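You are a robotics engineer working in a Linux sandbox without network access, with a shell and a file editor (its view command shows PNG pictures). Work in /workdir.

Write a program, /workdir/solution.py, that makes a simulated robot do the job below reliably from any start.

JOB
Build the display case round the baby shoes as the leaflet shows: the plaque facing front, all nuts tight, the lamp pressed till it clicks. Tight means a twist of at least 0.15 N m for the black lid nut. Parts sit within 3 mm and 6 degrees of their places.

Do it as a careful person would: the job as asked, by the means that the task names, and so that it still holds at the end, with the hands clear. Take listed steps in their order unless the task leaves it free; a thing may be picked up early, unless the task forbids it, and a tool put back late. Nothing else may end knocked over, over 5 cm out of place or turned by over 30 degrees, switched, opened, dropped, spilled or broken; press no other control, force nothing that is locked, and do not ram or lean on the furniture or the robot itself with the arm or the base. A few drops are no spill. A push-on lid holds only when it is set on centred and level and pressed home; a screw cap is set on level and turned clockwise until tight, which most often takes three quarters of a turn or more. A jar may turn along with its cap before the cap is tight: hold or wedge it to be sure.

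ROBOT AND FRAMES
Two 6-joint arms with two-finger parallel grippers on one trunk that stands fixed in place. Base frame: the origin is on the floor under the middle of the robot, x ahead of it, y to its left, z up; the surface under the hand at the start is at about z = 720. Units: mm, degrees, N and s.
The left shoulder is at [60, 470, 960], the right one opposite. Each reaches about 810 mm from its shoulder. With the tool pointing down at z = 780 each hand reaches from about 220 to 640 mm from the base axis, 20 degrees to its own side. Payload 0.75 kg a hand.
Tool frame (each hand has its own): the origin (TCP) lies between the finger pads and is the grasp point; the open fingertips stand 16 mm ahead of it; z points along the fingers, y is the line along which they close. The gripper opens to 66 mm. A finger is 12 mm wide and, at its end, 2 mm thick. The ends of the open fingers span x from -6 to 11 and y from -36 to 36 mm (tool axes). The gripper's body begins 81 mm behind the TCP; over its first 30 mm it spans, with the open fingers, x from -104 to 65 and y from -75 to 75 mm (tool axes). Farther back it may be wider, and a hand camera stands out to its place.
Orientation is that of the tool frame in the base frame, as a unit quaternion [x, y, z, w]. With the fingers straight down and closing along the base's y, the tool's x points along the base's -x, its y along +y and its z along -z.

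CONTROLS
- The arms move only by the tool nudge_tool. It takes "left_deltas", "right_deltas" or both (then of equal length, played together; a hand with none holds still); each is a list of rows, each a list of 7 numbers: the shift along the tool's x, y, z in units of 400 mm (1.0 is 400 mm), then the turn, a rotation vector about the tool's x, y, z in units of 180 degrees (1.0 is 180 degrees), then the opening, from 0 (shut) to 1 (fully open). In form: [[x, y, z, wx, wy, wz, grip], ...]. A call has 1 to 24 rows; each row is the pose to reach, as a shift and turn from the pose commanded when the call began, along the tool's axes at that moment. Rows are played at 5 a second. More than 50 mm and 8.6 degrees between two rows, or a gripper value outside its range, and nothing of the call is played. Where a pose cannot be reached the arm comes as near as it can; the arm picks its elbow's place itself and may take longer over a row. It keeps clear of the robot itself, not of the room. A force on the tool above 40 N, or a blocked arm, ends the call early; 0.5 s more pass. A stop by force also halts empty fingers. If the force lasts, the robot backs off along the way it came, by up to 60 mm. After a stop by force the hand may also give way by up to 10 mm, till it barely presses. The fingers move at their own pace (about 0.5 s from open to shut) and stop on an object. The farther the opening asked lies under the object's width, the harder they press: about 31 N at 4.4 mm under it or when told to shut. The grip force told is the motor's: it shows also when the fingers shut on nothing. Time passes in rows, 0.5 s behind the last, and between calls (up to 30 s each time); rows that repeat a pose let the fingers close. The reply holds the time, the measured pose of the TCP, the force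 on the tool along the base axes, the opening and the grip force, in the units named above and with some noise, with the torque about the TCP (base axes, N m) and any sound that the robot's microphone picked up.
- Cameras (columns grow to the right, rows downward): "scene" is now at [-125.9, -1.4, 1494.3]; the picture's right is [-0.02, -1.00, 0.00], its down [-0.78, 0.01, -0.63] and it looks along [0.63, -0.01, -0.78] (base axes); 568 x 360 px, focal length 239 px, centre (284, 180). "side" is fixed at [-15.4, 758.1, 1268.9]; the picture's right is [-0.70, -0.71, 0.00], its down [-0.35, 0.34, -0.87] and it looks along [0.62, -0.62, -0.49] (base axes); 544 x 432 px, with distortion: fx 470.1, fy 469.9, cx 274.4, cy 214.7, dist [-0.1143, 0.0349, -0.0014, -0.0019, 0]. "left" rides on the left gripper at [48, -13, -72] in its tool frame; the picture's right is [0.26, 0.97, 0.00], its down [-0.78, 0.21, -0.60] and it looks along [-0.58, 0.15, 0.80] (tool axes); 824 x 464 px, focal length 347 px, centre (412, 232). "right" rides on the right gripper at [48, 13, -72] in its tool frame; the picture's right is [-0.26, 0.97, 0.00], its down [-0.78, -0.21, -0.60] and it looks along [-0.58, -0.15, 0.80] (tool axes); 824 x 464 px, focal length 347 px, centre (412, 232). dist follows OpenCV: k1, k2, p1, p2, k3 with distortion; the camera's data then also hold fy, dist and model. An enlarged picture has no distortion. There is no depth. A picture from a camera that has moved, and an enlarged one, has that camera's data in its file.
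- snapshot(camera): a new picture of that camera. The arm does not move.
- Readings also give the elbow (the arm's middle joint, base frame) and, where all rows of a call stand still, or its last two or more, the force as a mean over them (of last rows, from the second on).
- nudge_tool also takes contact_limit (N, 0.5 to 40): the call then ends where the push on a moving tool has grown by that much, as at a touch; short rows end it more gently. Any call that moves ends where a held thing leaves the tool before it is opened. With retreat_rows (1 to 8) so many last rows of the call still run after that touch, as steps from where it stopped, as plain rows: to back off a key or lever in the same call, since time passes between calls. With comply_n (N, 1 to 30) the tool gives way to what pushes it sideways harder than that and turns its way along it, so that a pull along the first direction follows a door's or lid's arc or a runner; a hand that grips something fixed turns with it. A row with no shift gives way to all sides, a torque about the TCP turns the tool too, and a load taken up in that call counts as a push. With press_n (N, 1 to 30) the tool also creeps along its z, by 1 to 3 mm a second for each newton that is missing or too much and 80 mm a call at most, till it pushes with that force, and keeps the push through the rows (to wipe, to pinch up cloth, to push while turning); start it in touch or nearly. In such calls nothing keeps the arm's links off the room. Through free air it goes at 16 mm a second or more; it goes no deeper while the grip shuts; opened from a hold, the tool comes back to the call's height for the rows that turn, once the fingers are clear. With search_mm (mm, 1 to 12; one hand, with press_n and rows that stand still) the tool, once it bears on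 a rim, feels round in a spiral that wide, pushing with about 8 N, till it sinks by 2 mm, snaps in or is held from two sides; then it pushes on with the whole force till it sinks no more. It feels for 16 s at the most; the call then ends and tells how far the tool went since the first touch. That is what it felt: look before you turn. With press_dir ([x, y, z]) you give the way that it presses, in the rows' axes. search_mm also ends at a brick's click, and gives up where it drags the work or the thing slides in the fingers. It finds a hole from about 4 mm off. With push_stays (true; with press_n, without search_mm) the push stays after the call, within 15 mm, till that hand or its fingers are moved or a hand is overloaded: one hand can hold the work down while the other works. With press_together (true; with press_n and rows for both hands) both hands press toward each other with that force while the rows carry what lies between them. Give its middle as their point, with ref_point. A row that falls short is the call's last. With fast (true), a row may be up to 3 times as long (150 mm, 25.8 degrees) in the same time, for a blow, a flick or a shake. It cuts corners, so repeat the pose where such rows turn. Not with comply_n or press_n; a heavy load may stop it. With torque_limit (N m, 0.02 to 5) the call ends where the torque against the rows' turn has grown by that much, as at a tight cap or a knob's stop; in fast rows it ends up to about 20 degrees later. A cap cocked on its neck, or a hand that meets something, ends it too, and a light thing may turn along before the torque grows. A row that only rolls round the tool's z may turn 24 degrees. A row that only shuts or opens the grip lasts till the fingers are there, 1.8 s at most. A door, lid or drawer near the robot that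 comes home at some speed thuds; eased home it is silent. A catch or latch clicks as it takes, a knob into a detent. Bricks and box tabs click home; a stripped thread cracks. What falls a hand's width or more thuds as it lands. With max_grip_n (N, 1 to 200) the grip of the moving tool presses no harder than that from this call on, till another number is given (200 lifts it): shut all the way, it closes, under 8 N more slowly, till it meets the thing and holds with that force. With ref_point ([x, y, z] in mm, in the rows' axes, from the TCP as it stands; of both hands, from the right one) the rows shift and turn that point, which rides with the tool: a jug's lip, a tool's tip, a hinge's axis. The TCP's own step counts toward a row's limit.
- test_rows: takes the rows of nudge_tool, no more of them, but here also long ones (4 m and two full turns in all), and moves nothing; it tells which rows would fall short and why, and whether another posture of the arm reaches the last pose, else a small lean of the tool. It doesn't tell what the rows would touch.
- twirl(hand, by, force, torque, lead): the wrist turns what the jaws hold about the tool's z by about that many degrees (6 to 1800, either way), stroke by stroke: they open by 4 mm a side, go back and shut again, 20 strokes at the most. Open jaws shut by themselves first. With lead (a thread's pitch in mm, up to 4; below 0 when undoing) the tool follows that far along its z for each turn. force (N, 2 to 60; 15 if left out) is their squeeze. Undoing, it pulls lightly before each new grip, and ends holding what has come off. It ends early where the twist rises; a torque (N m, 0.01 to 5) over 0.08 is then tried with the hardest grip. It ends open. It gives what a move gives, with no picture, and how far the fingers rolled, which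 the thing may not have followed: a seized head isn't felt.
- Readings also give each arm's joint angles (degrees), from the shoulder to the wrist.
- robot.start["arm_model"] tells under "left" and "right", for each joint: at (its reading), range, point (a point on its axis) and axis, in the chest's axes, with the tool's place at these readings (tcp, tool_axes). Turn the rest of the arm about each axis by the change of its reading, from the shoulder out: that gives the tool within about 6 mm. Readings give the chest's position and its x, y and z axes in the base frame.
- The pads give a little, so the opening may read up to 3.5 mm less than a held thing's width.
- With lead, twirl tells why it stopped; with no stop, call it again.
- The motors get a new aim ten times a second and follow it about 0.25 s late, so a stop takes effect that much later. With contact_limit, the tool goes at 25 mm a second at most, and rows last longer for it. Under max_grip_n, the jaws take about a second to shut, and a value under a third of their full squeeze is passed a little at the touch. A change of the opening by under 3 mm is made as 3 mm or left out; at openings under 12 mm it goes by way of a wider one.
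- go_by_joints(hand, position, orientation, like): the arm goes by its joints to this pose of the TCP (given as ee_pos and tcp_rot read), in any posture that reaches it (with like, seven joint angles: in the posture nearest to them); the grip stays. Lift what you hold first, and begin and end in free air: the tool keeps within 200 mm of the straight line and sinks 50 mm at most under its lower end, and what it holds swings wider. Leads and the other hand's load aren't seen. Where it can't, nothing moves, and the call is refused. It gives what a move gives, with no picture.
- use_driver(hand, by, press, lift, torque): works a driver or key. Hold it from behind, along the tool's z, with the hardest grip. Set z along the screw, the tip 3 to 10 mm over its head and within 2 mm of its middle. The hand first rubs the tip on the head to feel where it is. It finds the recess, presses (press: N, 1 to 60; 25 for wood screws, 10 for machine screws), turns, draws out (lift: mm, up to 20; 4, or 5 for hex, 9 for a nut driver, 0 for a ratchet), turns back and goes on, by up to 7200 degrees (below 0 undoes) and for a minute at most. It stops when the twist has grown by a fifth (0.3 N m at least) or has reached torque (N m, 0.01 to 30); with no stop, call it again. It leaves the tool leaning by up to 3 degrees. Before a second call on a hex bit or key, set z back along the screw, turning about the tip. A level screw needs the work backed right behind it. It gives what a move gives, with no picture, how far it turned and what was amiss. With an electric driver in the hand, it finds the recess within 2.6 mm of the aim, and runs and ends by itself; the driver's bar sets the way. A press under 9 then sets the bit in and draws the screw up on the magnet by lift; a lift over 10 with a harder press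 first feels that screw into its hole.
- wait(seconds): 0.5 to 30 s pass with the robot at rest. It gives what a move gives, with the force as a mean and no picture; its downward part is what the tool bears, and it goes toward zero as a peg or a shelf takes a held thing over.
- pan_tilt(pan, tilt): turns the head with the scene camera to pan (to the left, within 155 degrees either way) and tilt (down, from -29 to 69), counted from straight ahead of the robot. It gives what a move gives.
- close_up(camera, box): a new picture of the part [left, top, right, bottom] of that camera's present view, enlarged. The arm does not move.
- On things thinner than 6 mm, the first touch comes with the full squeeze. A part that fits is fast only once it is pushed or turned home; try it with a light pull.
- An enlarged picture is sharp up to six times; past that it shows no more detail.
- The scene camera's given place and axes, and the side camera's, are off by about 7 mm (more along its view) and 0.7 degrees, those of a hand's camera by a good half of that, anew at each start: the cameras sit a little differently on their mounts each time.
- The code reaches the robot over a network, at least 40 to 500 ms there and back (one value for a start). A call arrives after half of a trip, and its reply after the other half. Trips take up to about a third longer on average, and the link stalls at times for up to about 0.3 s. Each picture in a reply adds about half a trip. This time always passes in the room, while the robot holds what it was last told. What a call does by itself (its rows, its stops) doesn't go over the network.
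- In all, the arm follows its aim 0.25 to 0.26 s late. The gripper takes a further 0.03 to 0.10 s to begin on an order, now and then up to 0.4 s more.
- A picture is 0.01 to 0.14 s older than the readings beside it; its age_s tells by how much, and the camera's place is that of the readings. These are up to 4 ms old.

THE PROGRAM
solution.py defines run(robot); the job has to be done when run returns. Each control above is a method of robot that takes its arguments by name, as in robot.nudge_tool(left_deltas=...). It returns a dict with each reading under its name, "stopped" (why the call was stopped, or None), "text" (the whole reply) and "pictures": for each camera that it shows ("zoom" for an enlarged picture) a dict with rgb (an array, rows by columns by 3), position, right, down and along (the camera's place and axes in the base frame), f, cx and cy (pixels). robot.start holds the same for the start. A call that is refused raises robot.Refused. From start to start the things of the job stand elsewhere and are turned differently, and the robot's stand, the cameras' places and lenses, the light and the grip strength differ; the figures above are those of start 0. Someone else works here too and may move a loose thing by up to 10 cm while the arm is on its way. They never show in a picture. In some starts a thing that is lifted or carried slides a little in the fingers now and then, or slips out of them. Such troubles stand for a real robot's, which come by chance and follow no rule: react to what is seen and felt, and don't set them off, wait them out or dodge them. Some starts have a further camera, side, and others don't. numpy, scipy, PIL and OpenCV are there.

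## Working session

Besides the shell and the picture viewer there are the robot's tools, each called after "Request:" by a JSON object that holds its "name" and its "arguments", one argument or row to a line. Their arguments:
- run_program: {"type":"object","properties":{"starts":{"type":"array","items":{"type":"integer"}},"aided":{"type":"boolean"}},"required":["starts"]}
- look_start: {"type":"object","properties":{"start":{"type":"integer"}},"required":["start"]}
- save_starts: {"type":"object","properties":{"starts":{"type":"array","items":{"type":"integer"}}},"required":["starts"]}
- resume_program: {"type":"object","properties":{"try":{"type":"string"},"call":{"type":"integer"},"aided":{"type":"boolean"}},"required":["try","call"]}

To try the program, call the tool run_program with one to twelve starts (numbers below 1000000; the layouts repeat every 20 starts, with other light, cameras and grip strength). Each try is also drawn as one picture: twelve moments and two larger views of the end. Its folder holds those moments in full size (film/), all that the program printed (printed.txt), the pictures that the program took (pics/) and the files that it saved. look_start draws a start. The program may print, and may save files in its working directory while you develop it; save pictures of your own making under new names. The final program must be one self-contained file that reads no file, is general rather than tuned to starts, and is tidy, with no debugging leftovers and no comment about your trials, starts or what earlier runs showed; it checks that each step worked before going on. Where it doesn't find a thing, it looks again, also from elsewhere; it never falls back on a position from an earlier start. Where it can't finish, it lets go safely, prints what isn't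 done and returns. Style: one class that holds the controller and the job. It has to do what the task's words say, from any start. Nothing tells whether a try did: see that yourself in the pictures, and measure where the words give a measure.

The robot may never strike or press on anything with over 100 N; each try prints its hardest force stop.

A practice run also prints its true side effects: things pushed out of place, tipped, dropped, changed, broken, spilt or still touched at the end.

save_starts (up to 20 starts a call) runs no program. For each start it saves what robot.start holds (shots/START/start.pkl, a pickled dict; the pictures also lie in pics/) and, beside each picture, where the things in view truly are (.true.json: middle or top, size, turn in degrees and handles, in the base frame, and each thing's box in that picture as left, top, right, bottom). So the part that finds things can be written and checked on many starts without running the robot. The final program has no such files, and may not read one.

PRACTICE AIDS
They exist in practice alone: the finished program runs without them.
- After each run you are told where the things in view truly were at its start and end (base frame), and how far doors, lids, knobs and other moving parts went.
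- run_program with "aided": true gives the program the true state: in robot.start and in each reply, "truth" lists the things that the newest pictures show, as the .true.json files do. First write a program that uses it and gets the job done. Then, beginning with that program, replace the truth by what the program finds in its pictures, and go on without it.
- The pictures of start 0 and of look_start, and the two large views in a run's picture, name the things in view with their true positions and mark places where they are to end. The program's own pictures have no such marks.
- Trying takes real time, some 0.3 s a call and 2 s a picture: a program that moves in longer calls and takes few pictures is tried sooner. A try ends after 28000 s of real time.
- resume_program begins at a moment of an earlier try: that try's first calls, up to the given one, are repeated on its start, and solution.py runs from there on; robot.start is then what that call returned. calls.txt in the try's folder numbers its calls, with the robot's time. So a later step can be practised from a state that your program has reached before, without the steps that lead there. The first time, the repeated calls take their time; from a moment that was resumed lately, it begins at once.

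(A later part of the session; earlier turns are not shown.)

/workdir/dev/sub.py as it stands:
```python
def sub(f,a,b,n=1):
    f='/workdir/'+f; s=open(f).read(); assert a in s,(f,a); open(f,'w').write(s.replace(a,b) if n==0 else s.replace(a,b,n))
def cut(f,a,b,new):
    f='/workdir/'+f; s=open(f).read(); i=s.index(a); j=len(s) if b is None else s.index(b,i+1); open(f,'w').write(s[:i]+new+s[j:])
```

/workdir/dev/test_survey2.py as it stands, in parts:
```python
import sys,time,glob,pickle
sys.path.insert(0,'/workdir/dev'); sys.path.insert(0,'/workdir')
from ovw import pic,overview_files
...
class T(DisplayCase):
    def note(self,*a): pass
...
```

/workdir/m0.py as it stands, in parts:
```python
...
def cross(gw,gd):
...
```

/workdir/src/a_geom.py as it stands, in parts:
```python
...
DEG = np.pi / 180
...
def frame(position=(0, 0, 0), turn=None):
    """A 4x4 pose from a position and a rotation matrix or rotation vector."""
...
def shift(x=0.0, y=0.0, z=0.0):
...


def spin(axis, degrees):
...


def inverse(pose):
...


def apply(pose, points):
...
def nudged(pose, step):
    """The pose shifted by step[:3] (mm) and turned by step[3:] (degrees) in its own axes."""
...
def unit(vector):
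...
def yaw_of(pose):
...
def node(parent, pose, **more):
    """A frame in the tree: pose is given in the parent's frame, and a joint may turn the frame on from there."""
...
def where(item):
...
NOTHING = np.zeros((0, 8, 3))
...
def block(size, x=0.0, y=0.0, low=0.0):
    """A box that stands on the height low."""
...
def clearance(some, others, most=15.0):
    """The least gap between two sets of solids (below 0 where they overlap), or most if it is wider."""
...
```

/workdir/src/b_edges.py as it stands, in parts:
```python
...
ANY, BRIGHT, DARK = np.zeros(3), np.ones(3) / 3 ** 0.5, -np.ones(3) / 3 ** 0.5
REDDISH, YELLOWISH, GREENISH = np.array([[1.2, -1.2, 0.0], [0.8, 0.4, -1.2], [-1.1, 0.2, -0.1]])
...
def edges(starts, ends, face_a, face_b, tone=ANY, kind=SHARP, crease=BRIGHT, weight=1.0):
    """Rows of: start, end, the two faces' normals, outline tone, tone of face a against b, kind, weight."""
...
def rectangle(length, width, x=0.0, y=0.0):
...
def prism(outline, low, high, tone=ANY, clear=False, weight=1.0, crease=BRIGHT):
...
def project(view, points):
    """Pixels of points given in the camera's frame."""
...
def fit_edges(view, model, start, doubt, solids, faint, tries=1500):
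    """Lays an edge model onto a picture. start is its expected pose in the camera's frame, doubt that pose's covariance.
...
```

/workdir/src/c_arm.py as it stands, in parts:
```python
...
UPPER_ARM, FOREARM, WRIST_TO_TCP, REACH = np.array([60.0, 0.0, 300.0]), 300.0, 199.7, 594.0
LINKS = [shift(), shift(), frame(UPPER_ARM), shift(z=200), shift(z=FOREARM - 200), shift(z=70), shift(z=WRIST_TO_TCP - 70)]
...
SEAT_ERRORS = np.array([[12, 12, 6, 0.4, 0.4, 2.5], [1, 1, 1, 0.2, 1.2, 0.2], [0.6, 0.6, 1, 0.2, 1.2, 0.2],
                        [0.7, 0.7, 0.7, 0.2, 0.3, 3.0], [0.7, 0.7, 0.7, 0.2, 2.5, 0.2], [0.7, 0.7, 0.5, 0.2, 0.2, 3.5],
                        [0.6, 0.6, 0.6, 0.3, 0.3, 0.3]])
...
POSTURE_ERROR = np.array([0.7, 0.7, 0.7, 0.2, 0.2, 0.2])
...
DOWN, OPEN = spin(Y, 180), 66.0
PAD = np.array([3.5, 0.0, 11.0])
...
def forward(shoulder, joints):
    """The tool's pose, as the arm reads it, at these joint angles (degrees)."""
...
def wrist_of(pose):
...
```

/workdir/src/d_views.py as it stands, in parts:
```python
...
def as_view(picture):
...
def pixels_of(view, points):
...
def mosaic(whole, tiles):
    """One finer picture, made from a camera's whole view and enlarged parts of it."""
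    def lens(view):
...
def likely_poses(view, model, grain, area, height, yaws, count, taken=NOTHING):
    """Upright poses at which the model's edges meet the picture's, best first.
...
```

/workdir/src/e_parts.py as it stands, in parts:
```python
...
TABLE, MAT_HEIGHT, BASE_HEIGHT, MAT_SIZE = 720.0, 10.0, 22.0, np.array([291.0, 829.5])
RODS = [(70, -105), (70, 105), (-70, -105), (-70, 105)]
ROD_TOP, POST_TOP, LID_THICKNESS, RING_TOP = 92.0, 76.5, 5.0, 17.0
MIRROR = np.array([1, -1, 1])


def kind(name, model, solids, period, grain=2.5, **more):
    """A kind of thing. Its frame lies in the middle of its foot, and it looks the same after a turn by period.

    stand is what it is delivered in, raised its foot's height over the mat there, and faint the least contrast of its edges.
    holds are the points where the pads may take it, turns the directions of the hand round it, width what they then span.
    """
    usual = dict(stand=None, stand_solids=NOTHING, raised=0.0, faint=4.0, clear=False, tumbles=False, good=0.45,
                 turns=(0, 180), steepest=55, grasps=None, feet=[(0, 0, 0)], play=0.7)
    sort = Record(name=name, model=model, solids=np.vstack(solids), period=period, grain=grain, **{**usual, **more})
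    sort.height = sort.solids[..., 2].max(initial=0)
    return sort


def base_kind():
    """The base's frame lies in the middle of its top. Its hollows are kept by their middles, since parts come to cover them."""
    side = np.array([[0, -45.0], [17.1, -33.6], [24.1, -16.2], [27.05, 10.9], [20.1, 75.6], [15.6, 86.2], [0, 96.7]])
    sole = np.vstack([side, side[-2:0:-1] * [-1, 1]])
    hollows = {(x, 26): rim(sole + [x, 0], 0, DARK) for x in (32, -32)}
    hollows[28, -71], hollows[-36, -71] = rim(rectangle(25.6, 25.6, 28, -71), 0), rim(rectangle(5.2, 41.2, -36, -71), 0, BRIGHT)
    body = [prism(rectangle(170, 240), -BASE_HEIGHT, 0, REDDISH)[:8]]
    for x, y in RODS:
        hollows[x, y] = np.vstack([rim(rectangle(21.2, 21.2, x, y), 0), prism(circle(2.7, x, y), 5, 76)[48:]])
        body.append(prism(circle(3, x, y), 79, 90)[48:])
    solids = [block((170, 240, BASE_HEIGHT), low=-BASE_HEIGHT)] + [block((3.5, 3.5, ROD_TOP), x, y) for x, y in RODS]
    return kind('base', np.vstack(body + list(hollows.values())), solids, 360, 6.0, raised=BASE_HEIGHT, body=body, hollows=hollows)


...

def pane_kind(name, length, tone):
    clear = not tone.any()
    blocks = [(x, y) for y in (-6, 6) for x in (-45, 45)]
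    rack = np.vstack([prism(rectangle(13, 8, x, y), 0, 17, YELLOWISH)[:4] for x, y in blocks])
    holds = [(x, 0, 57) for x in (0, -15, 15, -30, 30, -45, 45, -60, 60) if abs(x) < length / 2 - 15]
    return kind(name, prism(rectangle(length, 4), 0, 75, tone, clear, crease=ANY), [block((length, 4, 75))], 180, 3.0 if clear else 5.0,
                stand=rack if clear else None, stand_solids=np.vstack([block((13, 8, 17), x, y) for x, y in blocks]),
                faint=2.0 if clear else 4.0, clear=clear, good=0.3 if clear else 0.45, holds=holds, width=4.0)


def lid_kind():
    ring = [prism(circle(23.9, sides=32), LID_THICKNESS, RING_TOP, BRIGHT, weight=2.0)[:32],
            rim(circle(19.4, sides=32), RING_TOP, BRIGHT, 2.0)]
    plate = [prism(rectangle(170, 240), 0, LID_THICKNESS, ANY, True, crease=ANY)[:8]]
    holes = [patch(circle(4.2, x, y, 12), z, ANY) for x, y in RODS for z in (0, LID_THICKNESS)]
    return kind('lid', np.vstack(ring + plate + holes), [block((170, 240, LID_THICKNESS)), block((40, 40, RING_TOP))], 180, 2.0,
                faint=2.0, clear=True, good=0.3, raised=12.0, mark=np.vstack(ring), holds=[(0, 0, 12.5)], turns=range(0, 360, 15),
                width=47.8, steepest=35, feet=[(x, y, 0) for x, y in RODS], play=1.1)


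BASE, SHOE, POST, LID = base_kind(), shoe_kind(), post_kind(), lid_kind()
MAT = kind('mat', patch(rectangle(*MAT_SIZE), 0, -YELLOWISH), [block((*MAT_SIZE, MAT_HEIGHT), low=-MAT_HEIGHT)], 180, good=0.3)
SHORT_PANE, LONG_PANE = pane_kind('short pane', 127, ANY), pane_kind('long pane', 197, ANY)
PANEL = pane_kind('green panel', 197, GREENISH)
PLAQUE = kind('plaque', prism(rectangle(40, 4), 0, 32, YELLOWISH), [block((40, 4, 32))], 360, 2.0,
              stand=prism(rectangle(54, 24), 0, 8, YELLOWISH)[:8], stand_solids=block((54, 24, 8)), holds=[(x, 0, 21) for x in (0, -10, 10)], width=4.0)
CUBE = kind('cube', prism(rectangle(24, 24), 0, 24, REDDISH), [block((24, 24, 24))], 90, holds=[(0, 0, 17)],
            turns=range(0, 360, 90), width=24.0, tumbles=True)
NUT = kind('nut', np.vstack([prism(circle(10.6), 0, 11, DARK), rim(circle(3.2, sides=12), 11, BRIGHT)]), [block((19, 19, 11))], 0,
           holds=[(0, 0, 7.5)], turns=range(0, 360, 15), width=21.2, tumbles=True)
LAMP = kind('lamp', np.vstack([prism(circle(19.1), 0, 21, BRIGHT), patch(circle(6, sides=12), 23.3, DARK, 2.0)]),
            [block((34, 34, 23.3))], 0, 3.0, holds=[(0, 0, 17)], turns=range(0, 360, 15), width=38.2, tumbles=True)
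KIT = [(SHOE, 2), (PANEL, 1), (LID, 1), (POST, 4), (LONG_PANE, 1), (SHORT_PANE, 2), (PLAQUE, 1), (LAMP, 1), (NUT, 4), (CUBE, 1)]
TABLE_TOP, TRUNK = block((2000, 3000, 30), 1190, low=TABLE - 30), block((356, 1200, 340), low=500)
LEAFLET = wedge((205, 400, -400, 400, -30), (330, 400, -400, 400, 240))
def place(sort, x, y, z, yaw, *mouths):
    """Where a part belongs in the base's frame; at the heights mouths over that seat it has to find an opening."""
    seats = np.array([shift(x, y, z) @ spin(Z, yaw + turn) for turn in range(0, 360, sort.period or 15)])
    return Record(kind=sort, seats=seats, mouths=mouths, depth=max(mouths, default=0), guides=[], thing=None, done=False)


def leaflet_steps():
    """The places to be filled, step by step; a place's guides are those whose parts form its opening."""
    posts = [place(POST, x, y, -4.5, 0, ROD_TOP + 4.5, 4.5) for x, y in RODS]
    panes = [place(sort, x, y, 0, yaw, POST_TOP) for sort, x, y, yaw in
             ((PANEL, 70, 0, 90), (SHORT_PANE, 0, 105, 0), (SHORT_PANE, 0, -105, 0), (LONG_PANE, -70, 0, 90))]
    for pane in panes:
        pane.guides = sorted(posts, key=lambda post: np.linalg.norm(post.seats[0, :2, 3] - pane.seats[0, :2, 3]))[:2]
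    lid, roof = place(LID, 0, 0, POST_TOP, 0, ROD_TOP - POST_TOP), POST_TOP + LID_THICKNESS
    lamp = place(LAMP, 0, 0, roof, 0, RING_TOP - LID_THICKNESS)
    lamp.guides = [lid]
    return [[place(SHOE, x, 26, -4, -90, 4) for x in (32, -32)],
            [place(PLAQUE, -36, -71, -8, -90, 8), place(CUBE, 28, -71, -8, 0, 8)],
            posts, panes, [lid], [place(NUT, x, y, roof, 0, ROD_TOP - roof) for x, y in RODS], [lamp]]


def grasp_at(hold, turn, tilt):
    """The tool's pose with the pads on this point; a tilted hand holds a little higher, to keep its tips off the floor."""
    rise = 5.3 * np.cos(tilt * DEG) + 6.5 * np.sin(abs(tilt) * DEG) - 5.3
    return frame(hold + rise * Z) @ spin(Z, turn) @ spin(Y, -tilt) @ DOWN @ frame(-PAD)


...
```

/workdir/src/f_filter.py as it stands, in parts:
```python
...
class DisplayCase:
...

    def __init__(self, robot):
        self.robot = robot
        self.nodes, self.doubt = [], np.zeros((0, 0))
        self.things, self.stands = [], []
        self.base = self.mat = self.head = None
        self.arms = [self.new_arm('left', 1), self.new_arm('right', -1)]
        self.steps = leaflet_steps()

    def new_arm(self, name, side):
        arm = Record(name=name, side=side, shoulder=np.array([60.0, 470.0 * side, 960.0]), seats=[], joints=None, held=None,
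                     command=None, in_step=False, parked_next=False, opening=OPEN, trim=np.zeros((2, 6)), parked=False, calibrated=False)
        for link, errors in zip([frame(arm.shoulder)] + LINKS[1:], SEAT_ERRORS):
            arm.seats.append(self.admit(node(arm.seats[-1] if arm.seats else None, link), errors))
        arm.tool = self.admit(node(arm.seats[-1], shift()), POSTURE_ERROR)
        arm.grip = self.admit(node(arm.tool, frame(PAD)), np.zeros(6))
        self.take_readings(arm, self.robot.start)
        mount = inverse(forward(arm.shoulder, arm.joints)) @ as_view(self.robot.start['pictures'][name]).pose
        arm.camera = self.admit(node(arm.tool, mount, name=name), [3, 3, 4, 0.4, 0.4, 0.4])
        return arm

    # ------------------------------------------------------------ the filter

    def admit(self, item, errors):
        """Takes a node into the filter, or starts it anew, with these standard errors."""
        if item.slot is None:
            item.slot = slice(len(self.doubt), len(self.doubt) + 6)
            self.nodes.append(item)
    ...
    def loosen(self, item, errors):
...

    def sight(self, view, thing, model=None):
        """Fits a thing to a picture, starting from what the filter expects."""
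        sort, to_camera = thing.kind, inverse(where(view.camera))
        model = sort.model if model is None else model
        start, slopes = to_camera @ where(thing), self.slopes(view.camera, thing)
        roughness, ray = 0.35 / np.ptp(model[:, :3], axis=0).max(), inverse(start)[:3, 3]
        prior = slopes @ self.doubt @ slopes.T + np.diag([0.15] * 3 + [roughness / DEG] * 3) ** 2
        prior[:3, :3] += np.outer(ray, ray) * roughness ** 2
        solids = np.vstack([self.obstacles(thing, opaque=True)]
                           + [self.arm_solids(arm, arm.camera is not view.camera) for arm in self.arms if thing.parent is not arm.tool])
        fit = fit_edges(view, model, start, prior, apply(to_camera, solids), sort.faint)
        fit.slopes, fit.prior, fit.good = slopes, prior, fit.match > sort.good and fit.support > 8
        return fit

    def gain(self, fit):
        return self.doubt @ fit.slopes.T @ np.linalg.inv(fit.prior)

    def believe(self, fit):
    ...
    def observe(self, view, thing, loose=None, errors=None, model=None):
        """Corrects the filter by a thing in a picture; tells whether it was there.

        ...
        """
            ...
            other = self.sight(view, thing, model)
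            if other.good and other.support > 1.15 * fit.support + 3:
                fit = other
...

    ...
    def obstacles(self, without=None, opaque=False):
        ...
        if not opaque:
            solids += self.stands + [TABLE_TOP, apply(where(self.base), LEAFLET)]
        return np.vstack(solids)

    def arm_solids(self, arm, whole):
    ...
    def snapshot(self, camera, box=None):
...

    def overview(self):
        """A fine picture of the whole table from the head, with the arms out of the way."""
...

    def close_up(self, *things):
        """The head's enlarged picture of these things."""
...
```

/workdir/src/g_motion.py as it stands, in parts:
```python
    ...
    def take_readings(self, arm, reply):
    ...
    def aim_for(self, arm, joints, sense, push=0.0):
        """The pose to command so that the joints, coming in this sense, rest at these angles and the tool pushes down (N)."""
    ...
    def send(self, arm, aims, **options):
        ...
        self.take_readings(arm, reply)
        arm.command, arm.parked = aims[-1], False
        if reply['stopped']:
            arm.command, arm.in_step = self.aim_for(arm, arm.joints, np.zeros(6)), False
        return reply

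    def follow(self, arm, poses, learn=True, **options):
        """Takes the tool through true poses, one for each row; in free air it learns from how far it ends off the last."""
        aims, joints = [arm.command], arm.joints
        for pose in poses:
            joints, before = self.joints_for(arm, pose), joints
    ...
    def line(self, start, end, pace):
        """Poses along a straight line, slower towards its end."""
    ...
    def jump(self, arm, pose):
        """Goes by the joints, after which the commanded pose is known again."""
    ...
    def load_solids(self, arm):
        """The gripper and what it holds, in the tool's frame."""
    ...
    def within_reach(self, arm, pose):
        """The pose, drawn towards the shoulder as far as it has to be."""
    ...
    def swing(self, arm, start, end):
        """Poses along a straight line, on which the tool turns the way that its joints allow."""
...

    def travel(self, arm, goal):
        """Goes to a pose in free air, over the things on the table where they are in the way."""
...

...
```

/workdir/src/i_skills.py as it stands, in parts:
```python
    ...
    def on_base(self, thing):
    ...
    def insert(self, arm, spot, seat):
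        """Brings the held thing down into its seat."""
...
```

View /tmp/sv178.png

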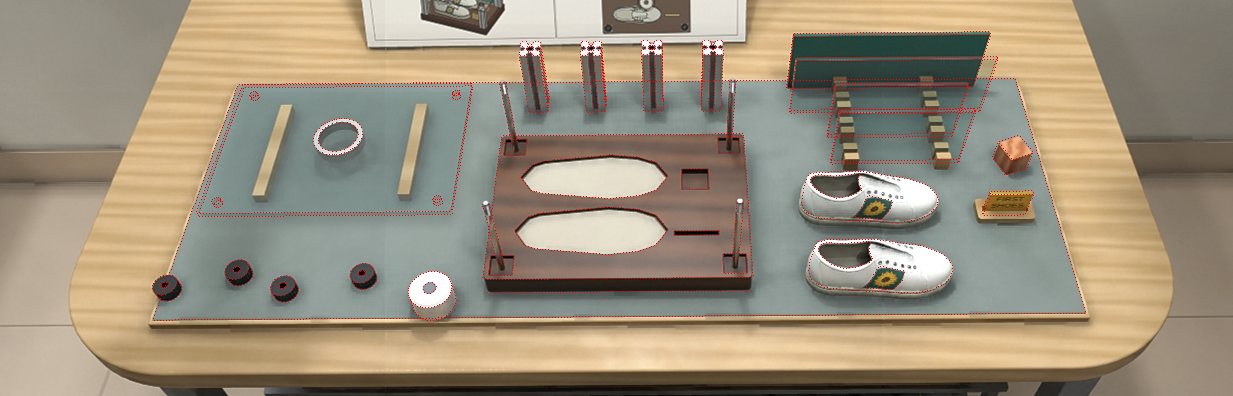

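```bash
cd /workdir && grep -h "close miss" runs/01[45]_*/log.txt | awk '{for(i=1;i<=NF;i++) if($i=="gap") g=$(i+1); print int(g*2)/2}' | sort -n | uniq -c | tr '\n' ';'; echo; cp -r src src_old2; cat > /tmp/edit1.py <<'E'
import sys; sys.path.insert(0,'/workdir/dev')
from sub import *
# ---- parts
cut('src/e_parts.py','def kind(','def base_kind',
'''def kind(name, model, solids, period, grain=2.5, stand=None, **more):
    """A kind of thing. Its frame lies in the middle of its foot, and it looks the same after a turn by period.

    It is searched for by its mark and known by its portrait, which includes the stand that it is delivered in;
    raised is its foot's height over the mat there, and faint the least contrast of its edges.
    holds are the points where the pads may take it, turns the directions of the hand round it, width what they then span.
    feet are the points that have to find an opening, within play; rest is how high it lies before it is screwed or pressed home.
    """
    portrait, solids = model if stand is None else np.vstack([model, stand]), np.vstack(solids)
    usual = dict(portrait=portrait, mark=portrait, stand_solids=NOTHING, raised=0.0, faint=4.0, good=0.45, clear=False, pane=False,
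                 tumbles=False, turns=(0, 180), steepest=55, grasps=None, feet=[(0, 0, 0)], play=0.7, rest=0.0)
    return Record(name=name, model=model, solids=solids, period=period, grain=grain, height=solids[..., 2].max(initial=0),
                  **{**usual, **more})


''')
cut('src/e_parts.py','def pane_kind','def lid_kind',
'''def pane_kind(name, length, tone=None):
    """A clear pane is searched for by its rack, the other one by its tone."""
    blocks, outline = [(x, y) for y in (-6, 6) for x in (-45, 45)], rectangle(length, 4)
    if tone is None:
        rack = np.vstack([prism(rectangle(13, 8, x, y), 0, 17, YELLOWISH)[:4] for x, y in blocks])
        looks = dict(grain=3.0, stand=rack, mark=rack, faint=2.0, good=0.3, clear=True)
    else:
        looks = dict(grain=5.0, **dict.fromkeys(('mark', 'portrait'), prism(outline, 0, 75, tone, crease=ANY)))
    holds = [(x, 0, 57) for x in (0, -15, 15, -30, 30, -45, 45, -60, 60) if abs(x) < length / 2 - 15]
    return kind(name, prism(outline, 0, 75, ANY, tone is None, crease=ANY), [block((length, 4, 75))], 180, pane=True,
                stand_solids=np.vstack([block((13, 8, 17), x, y) for x, y in blocks]), holds=holds, width=4.0, **looks)


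''')
sub('src/e_parts.py',"raised=12.0, mark=np.vstack(ring), holds=[(0, 0, 12.5)], turns=range(0, 360, 15),\n                width=47.8,",
"raised=12.0, stand_solids=block((130, 150, 12), low=-12), mark=np.vstack(ring),\n                holds=[(0, 0, 12.5)], turns=range(0, 360, 15), width=47.8,")
sub('src/e_parts.py',"SHORT_PANE, LONG_PANE = pane_kind('short pane', 127, ANY), pane_kind('long pane', 197, ANY)\nPANEL = pane_kind('green panel', 197, GREENISH)",
"SHORT_PANE, LONG_PANE, PANEL = pane_kind('short pane', 127), pane_kind('long pane', 197), pane_kind('green panel', 197, GREENISH)")
sub('src/e_parts.py',"PLAQUE = kind('plaque', prism(rectangle(40, 4), 0, 32, YELLOWISH), [block((40, 4, 32))], 360, 2.0,\n              stand=prism(rectangle(54, 24), 0, 8, YELLOWISH)[:8], stand_solids=block((54, 24, 8)), holds=[(x, 0, 21) for x in (0, -10, 10)], width=4.0)",
"PLAQUE = kind('plaque', prism(rectangle(40, 4), 0, 32, YELLOWISH), [block((40, 4, 32))], 360, 2.0,\n              stand=prism(rectangle(54, 24), 0, 8, YELLOWISH)[:8], stand_solids=block((54, 24, 8)),\n              holds=[(x, 0, 21) for x in (0, -10, 10)], width=4.0)")
sub('src/e_parts.py',"width=21.2, tumbles=True)","width=21.2, tumbles=True, rest=4.0)")
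sub('src/e_parts.py',"width=38.2, tumbles=True)","width=38.2, tumbles=True, rest=3.0)")
sub('src/e_parts.py',"ROD_TOP, POST_TOP, LID_THICKNESS, RING_TOP = 92.0, 76.5, 5.0, 17.0\n","ROD_TOP, POST_TOP, LID_THICKNESS, RING_TOP = 92.0, 76.5, 5.0, 17.0\nROOF = POST_TOP + LID_THICKNESS\n")
sub('src/e_parts.py',"""    lid, roof = place(LID, 0, 0, POST_TOP, 0, ROD_TOP - POST_TOP), POST_TOP + LID_THICKNESS
    lamp = place(LAMP, 0, 0, roof, 0, RING_TOP - LID_THICKNESS)""","""    lid, lamp = place(LID, 0, 0, POST_TOP, 0, ROD_TOP - POST_TOP), place(LAMP, 0, 0, ROOF, 0, RING_TOP - LID_THICKNESS)""")
sub('src/e_parts.py',"[place(NUT, x, y, roof, 0, ROD_TOP - roof) for x, y in RODS]","[place(NUT, x, y, ROOF, 0, ROD_TOP - ROOF) for x, y in RODS]")
sub('src/e_parts.py',"guides=[], thing=None, done=False)","guides=[], thing=None, turned=0.0, done=False)")
sub('src/e_parts.py',"return frame(hold + rise * Z) @","return frame(np.asarray(hold) + rise * Z) @")

# ---- filter
cut('src/f_filter.py','    def __init__(self, robot):','    # ------------------------------------------------------------ the filter',
'''    def __init__(self, robot):
        self.robot = robot
        self.nodes, self.doubt = [], np.zeros((0, 0))
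        self.things, self.lost, self.stands, self.mirages = [], [], [], []
        self.base = self.mat = self.head = self.area = None
        self.clicks = 0
        self.arms = [self.new_arm('left', 1), self.new_arm('right', -1)]
        self.steps = leaflet_steps()

    def new_arm(self, name, side):
        arm = Record(name=name, side=side, shoulder=np.array([60.0, 470.0 * side, 960.0]), seats=[], joints=None, held=None,
                     command=None, in_step=False, opening=OPEN, trim=np.zeros((2, 6)), parked=False, watched=[], shunned=[])
        for link, errors in zip([frame(arm.shoulder)] + LINKS[1:], SEAT_ERRORS):
            arm.seats.append(self.admit(node(arm.seats[-1] if arm.seats else None, link), errors))
        arm.tool = self.admit(node(arm.seats[-1], shift()), POSTURE_ERROR)
        arm.grip = self.admit(node(arm.tool, frame(PAD)), np.zeros(6))
        self.take_readings(arm, self.robot.start)
        view = as_view(self.robot.start['pictures'][name])
        mount = inverse(forward(arm.shoulder, arm.joints)) @ view.pose
        arm.camera = self.admit(node(arm.tool, mount, name=name, lens=view), [3, 3, 4, 0.4, 0.4, 0.4])
        return arm

''')
cut('src/f_filter.py','    def sight(','    def gain(',
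'''    def sight(self, view, thing, model=None):
        """Fits a thing to a picture, starting from what the filter expects."""
        sort, to_camera = thing.kind, inverse(where(view.camera))
        model = sort.model if model is None else model
        start, slopes = to_camera @ where(thing), self.slopes(view.camera, thing)
        roughness, ray = 0.35 / np.ptp(model[:, :3], axis=0).max(), inverse(start)[:3, 3]
        prior = slopes @ self.doubt @ slopes.T + np.diag([0.15] * 3 + [roughness / DEG] * 3) ** 2
        prior[:3, :3] += np.outer(ray, ray) * roughness ** 2
        if sort.pane and thing.parent is not None and abs(unit(ray)[1]) < 0.3:
            prior += np.diag([2.0, 0, 2.0, 0, 2.0, 0]) ** 2
        solids = np.vstack([self.obstacles(thing, opaque=True)]
                           + [self.arm_solids(arm, arm.camera is not view.camera) for arm in self.arms if thing.parent is not arm.tool])
        fit = fit_edges(view, model, start, prior, apply(to_camera, solids), sort.faint)
        fit.slopes, fit.prior, fit.good = slopes, prior, fit.match > sort.good and fit.support > 8
        return fit

''')
sub('src/f_filter.py',"if other.good and other.support > 1.15 * fit.support + 3:","if other.good and other.match > fit.match + 0.12 and other.support > fit.support + 2:")
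sub('src/f_filter.py',"solids += self.stands + [TABLE_TOP, apply(where(self.base), LEAFLET)]","solids += self.stands + [TABLE_TOP, TRUNK, apply(where(self.base), LEAFLET)]")
cut('src/f_filter.py','    def overview(self):',None,
'''    def close_up(self, camera, *things):
        """A camera's enlarged picture of these things."""
        corners = np.vstack([apply(where(thing), thing.kind.solids) for thing in things]).reshape(-1, 3)
        pixels = project(camera.lens, apply(inverse(where(camera)), corners))
        size = np.array(camera.lens.image.shape[1::-1], float)
        tile = size * np.clip(np.max((np.ptp(pixels, axis=0) + 8) / size), 1 / 6, 1)
        corner = np.clip((pixels.min(0) + pixels.max(0) - tile) / 2, 0, size - tile)
        return self.snapshot(camera, np.r_[corner, corner + tile].tolist())

    def turn_head(self, pan):
        self.robot.pan_tilt(pan=pan, tilt=52)
        head = node(None, shift(), name='scene')
        head.lens = self.snapshot(head)
        head.pose = head.lens.pose
        self.head = self.admit(head, [7, 7, 10, 0.7, 0.7, 0.7])

    def overview(self):
        """A fine picture of the whole table from the head, with the arms out of the way."""
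        for arm in self.arms:
            self.park(arm)
        whole = self.snapshot(self.head)
        size = np.array(whole.image.shape[1::-1], float)
        tile = size * whole.f / 1000
        corners = np.clip(pixels_of(whole, [[215, 640, TABLE], [215, -640, TABLE], [720, 0, TABLE + 90]]), 1, size - 1)
        low, high = corners.min(0), corners.max(0)
        starts = [np.linspace(low[k], high[k] - tile[k], int(np.ceil((high[k] - low[k]) / tile[k]))) for k in (0, 1)]
        view = mosaic(whole, [self.snapshot(self.head, np.r_[corner, corner + tile].tolist()) for corner in itertools.product(*starts)])
        view.camera = self.head
        return view

    def placed(self, sort=None):
        return [spot for step in self.steps for spot in step if spot.thing is not None and (sort is None or spot.kind is sort)]

    def see_case(self, view):
        """Corrects the filter by the base and its posts; the head, which sees all of it, tells whether it has been pushed."""
        filled = {tuple(spot.seats[0, :2, 3]) for spot in self.placed()}
        model = np.vstack(BASE.body + [rows for middle, rows in BASE.hollows.items() if middle not in filled])
        if view.camera is self.head:
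            return self.observe(view, self.base, self.base, [4, 4, 0, 0, 0, 2], model)
        return any([self.observe(view, self.base, model=model)] + [self.observe(view, spot.thing) for spot in self.placed(POST)])

    def check(self, view, things):
        """Corrects the filter by a picture; tells for each thing whether it was there."""
        self.see_case(view)
        holders = {id(arm.held): arm for arm in self.arms}
        return np.array([self.observe(view, thing, holders[id(thing)].grip, [3, 0.3, 3, 1, 6, 1]) if id(thing) in holders
                         else self.observe(view, thing, thing if thing.parent is None else None, [4, 4, 1, 2, 2, 6])
                         for thing in things], bool)

    def look(self, arm, *things):
        return self.check(self.snapshot(arm.camera), things)

    def study(self, arm, *things):
        """Looks at things on or over the base with the watching hand, the head and the working hand."""
        seen = [self.check(self.close_up(other.camera, *other.watched), things) for other in self.arms if other.watched]
        return np.any(seen + [self.check(self.close_up(self.head, self.base, *things), things), self.look(arm, *things)], 0)

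    # ------------------------------------------------------------ finding things

    def standing(self):
        solids = [apply(where(thing), thing.kind.solids) for thing in self.things if thing is not self.mat]
        return np.vstack(solids + [apply(where(self.base), LEAFLET)])

    def has_room(self, thing):
        """Whether a thing could stand there beside those that are known."""
        return clearance(apply(where(thing), thing.kind.solids), self.standing()) > -1

    def stances(self, sort, pose, eye):
        """How a thing may truly stand that looks from the eye as if it stood upright on the mat at this pose."""
        half = sort.height / 2
        middle, mat = pose[:3, 3] + half * Z, where(self.mat)

        def at_height(height, turn):
            return frame(eye + (middle - eye) * (height - eye[2]) / (middle[2] - eye[2]), turn[:3, :3]) @ shift(z=-half)

        spot = apply(inverse(mat), middle)[:2]
        margins = MAT_SIZE / 2 - np.abs(spot)
        levels = [level for level, possible in ((MAT_HEIGHT, margins.min() > -8), (0, margins.min() < -4)) if possible]
        poses = [at_height(TABLE + level + sort.raised + half, pose @ spin(Z, turn))
                 for level in levels for turn in (range(0, 180, 12) if sort is LID else [0])]
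        stances = [(pose, [5, 5, 0.4, 0.3, 0.3, 4]) for pose in poses]
        if sort.tumbles and -sort.width - 6 < margins.min() < 10:
            rim_axis = np.cross(Z, mat[:3, margins.argmin()]) * np.sign(spot[margins.argmin()])
            for lean, upright in itertools.product((20, 38), (pose, mat)):
                height = TABLE + sort.width / 2 * np.sin(lean * DEG) + half * np.cos(lean * DEG)
                stances.append((at_height(height, spin(rim_axis, lean) @ upright), [4, 4, 2, 7, 7, 7]))
        return stances

    def candidates(self, view, sort, area, count):
        """Lists of poses, each with its errors, at which things of a kind may stand; the likelier lists come first."""
        period = {'lid': 0, 'plaque': 180}.get(sort.name, sort.period)
        stride = min(15.0, 2.4 * sort.grain / np.ptp(sort.mark[:, :2], axis=0).max() / DEG)
        base = where(self.base)
        square, every = (np.arange(0, max(period, 1), step) + yaw_of(base) for step in (90, stride))
        for yaws in [every] if len(every) < 8 else [square, every]:
            poses = likely_poses(view, sort.mark, sort.grain, area, TABLE + MAT_HEIGHT + sort.raised, yaws, count, self.standing())
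            yield [stance for pose in poses for stance in self.stances(sort, pose, view.pose[:3, 3])]
        top = np.array([np.maximum(area[0], base[:2, 3] - [80, 115]), np.minimum(area[1], base[:2, 3] + [80, 115])])
        if sort.tumbles and np.all(top[1] - top[0] > 20):
            poses = likely_poses(view, sort.mark, sort.grain, top, base[2, 3] + ROOF * len(self.placed(LID)), every, count)
            yield [(pose, [5, 5, 1, 0.3, 0.3, 4]) for pose in poses]

    def find(self, view, sort, area):
        """Looks in a picture for the lost things of a kind."""
        missing = [thing for thing in self.lost if thing.kind is sort]
        mirages = [point for name, point in self.mirages if name == sort.name and view.camera is self.head]
        view.pose = where(view.camera)

        def fitted(pose, errors):
            missing[0].pose = pose
            if self.has_room(missing[0]) and all(np.linalg.norm(pose[:3, 3] - point) > 6 for point in mirages):
                fit = self.sight(view, self.admit(missing[0], errors), sort.portrait)
                return fit if fit.match > 0.58 and fit.support > 12 else None
            return None

        for stances in self.candidates(view, sort, area, 2 * len(missing) + (4 if sort.width > 30 else 10)):
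            fits = [(fit.match, nudged(pose, self.gain(fit)[missing[0].slot] @ fit.step), errors)
                    for pose, errors in stances if (fit := fitted(pose, errors))]
            for _, pose, errors in sorted(fits, key=lambda entry: -entry[0]):
                facing_away = sort is PLAQUE and (inverse(pose) @ where(self.head))[1, 3] > 0
                if fit := fitted(pose @ spin(Z, 180 * facing_away), errors):
                    self.believe(fit)
                    thing = missing.pop(0)
                    self.lost = [other for other in self.lost if other is not thing]
                    self.things.append(thing)
                    self.stands.append(apply(where(thing), sort.stand_solids))
                    self.note('found', sort.name, self.on_base(thing)[:3, 3], view.camera.name, fit.match, fit.support)
                    if not missing:
                        return

    def find_lost(self, view, area):
        for sort, _ in KIT:
            if any(thing.kind is sort for thing in self.lost):
                self.find(view, sort, area)

    def lose(self, thing):
        """Strikes a thing from the known ones, so that it is searched for."""
        thing.parent, thing.pose = None, where(thing)
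        thing.last, thing.sought = thing.pose[:2, 3], False
        self.things = [other for other in self.things if other is not thing]
        self.lost.append(thing)

    def search(self):
        """Looks for the lost things with the head, and then with the hands, outwards from where they were last."""
        view = self.overview()
        self.see_case(view)
        self.find_lost(view, self.area)
        low, high = self.area
        points = list(itertools.product(*np.linspace(low + 70, high - 70, 7).T[:, ::1].tolist()))
        points = [np.array([x, y]) for x in np.linspace(low[0] + 70, high[0] - 70, 3) for y in np.linspace(low[1] + 70, high[1] - 70, 7)]
        while self.lost and points:
            points.sort(key=lambda point: min(np.linalg.norm(point - thing.last) for thing in self.lost))
            point = points.pop(0)
            sights = np.c_[point + rectangle(120, 120), np.full(4, TABLE + 20)]
            stand = self.vantage(self.arms, sights, Z)
            if stand is not None:
                self.make_way(stand.arm)
                stand.arm.opening = OPEN
                self.travel(stand.arm, stand.pose)
                view = self.snapshot(stand.arm.camera)
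                self.see_case(view)
                self.find_lost(view, [np.maximum(point - 100, low), np.minimum(point + 100, high)])
        for thing in self.lost:
            thing.sought = True

    def find_base(self, view):
        self.base, fits = node(None, shift(), kind=BASE), []
        view.pose = where(view.camera)
        for pose in likely_poses(view, BASE.model, BASE.grain, [(250, -350), (700, 350)], TABLE + MAT_HEIGHT + BASE_HEIGHT,
                                 np.arange(0, 360, 6), 3):
            self.base.pose = pose
            fits.append((self.sight(view, self.admit(self.base, [8, 8, 0.1, 0.03, 0.03, 4])), pose))
        fit, self.base.pose = max(fits, key=lambda entry: entry[0].match)
        if fit.good:
            self.believe(fit)
            self.things.append(self.base)
        else:
            self.base = None
        return fit.good

    def survey(self):
        """Finds the base, the mat and the parts that the head can see."""
        for pan in (0, 10, -10):
            self.turn_head(pan)
            view = self.overview()
            if self.find_base(view):
                break
        else:
            raise RuntimeError('the base is not in sight')
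        self.mat = self.admit(node(None, where(self.base) @ shift(33.5, 0, -BASE_HEIGHT), kind=MAT), [6, 6, 0.1, 0.03, 0.03, 1])
        self.observe(view, self.mat)
        self.things.append(self.mat)
        corners = apply(where(self.mat), MAT.solids[0])[:, :2]
        self.area = np.array([np.maximum(corners.min(0) - [45, 110], [195, -680]), corners.max(0) + [40, 110]])
        for sort, count in KIT:
            for _ in range(count):
                self.lose(node(None, shift(self.area[0, 0]), kind=sort))
        self.find_lost(view, self.area)
''')
sub('src/f_filter.py',"        points = list(itertools.product(*np.linspace(low + 70, high - 70, 7).T[:, ::1].tolist()))\n","")

# ---- motion
sub('src/g_motion.py',"""        arm.command, arm.parked = aims[-1], False
        if reply['stopped']:
            arm.command, arm.in_step = self.aim_for(arm, arm.joints, np.zeros(6)), False
        return reply""","""        arm.command, arm.parked = aims[-1], False
        self.clicks += any(line.startswith('heard') and ('snap' in line or 'click' in line) for line in reply['text'].splitlines())
        if reply['stopped']:
            arm.command, arm.in_step = self.aim_for(arm, arm.joints, np.zeros(6)), False
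        if arm.held is not None and arm.gap < least_gap(arm.held.kind):
            thing, arm.held = arm.held, None
            self.lose(thing)
            raise RuntimeError(f'the {thing.kind.name} slipped out of the fingers')
        return reply""")
cut('src/g_motion.py','    def travel(self',None,
'''    def leaned(self, arm, poses):
        """Tool poses, leaned about the pads towards the shoulder as far as it takes to reach them, but by 10 degrees at most."""
        shoulder, pads = where(arm.seats[0])[:3, 3], poses[..., :3, 3] + poses[..., :3, :3] @ PAD
        out, up = wrist_of(poses) - shoulder, wrist_of(poses) - pads
        angles = np.clip((np.linalg.norm(out, axis=-1, keepdims=True) - REACH + 2) / 180, 0, 10 * DEG)
        turns, leaned = Rotation.from_rotvec(unit(np.cross(out, up)) * angles).as_matrix(), poses.copy()
        leaned[..., :3, :3] = turns @ poses[..., :3, :3]
        leaned[..., :3, 3] = pads - leaned[..., :3, :3] @ PAD
        return leaned

    def travel(self, arm, goal):
        """Goes to a pose in free air, over the things on the table where they are in the way."""
        solids, obstacles = self.load_solids(arm), self.obstacles(arm.held)
        start, goal = where(arm.tool), self.within_reach(arm, goal)
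        room = min(18, *(clearance(apply(pose, solids), obstacles, 25) - 1 for pose in (start, goal)))
        for rise in range(0, 220, 20):
            level = min(start[2, 3], goal[2, 3]) + rise
            ends = [self.within_reach(arm, shift(z=max(level - pose[2, 3], 0)) @ pose) for pose in (start, goal)]
            across = self.swing(arm, *ends)
            if all(clearance(apply(pose, solids), obstacles, 25) > max(room, 2) for pose in across):
                break
        poses = self.line(start, ends[0], 30) if ends[0][2, 3] > start[2, 3] + 1 else []
        if not arm.in_step:
            if poses:
                self.follow(arm, poses)
            self.jump(arm, ends[0])
            poses = []
        arm.trim *= 0.7
        reply = self.follow(arm, poses + across + self.line(ends[1], goal, 30))
        if reply['stopped']:
            raise RuntimeError(f'the {arm.name} arm was stopped on its way: {reply["stopped"]}')
        if arm.held is not None:
            self.loosen(arm.grip, [0.4, 0, 0.4, 0, 1, 0])

    def park(self, arm):
        pose = shift(300, 520 * arm.side, 1020) @ DOWN
        if self.base is None:
            self.jump(arm, pose)
        elif not arm.parked:
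            self.travel(arm, pose)
        arm.parked, arm.watched = True, []

    def other(self, arm):
        return self.arms[arm is self.arms[0]]

    def make_way(self, arm):
        """Parks the other arm, so that this one can work."""
        arm.watched = []
        self.park(self.other(arm))
''')
open('/workdir/src/e_parts.py','a').write('''

def least_gap(sort):
    """The least opening that the fingers read with such a thing between them."""
    return max(sort.width * 0.75 - 3.5, 0.8)
''')
E
python3 /tmp/edit1.py; grep -n "parked_next\|calibrated" src/*.py
```

```text
      2 0;     26 2.5;     16 3;      1 3.5;      1 4;     26 19;      5 19.5;      2 20;      7 20.5;      1 21;      5 22.5;      3 23;      1 27;      1 36.5;      6 42.5;      1 43;      3 45;      8 45.5;      1 46;      4 47;      1 47.5;
src/i_skills.py:6:        if arm.calibrated:
src/i_skills.py:20:        arm.calibrated = True
```

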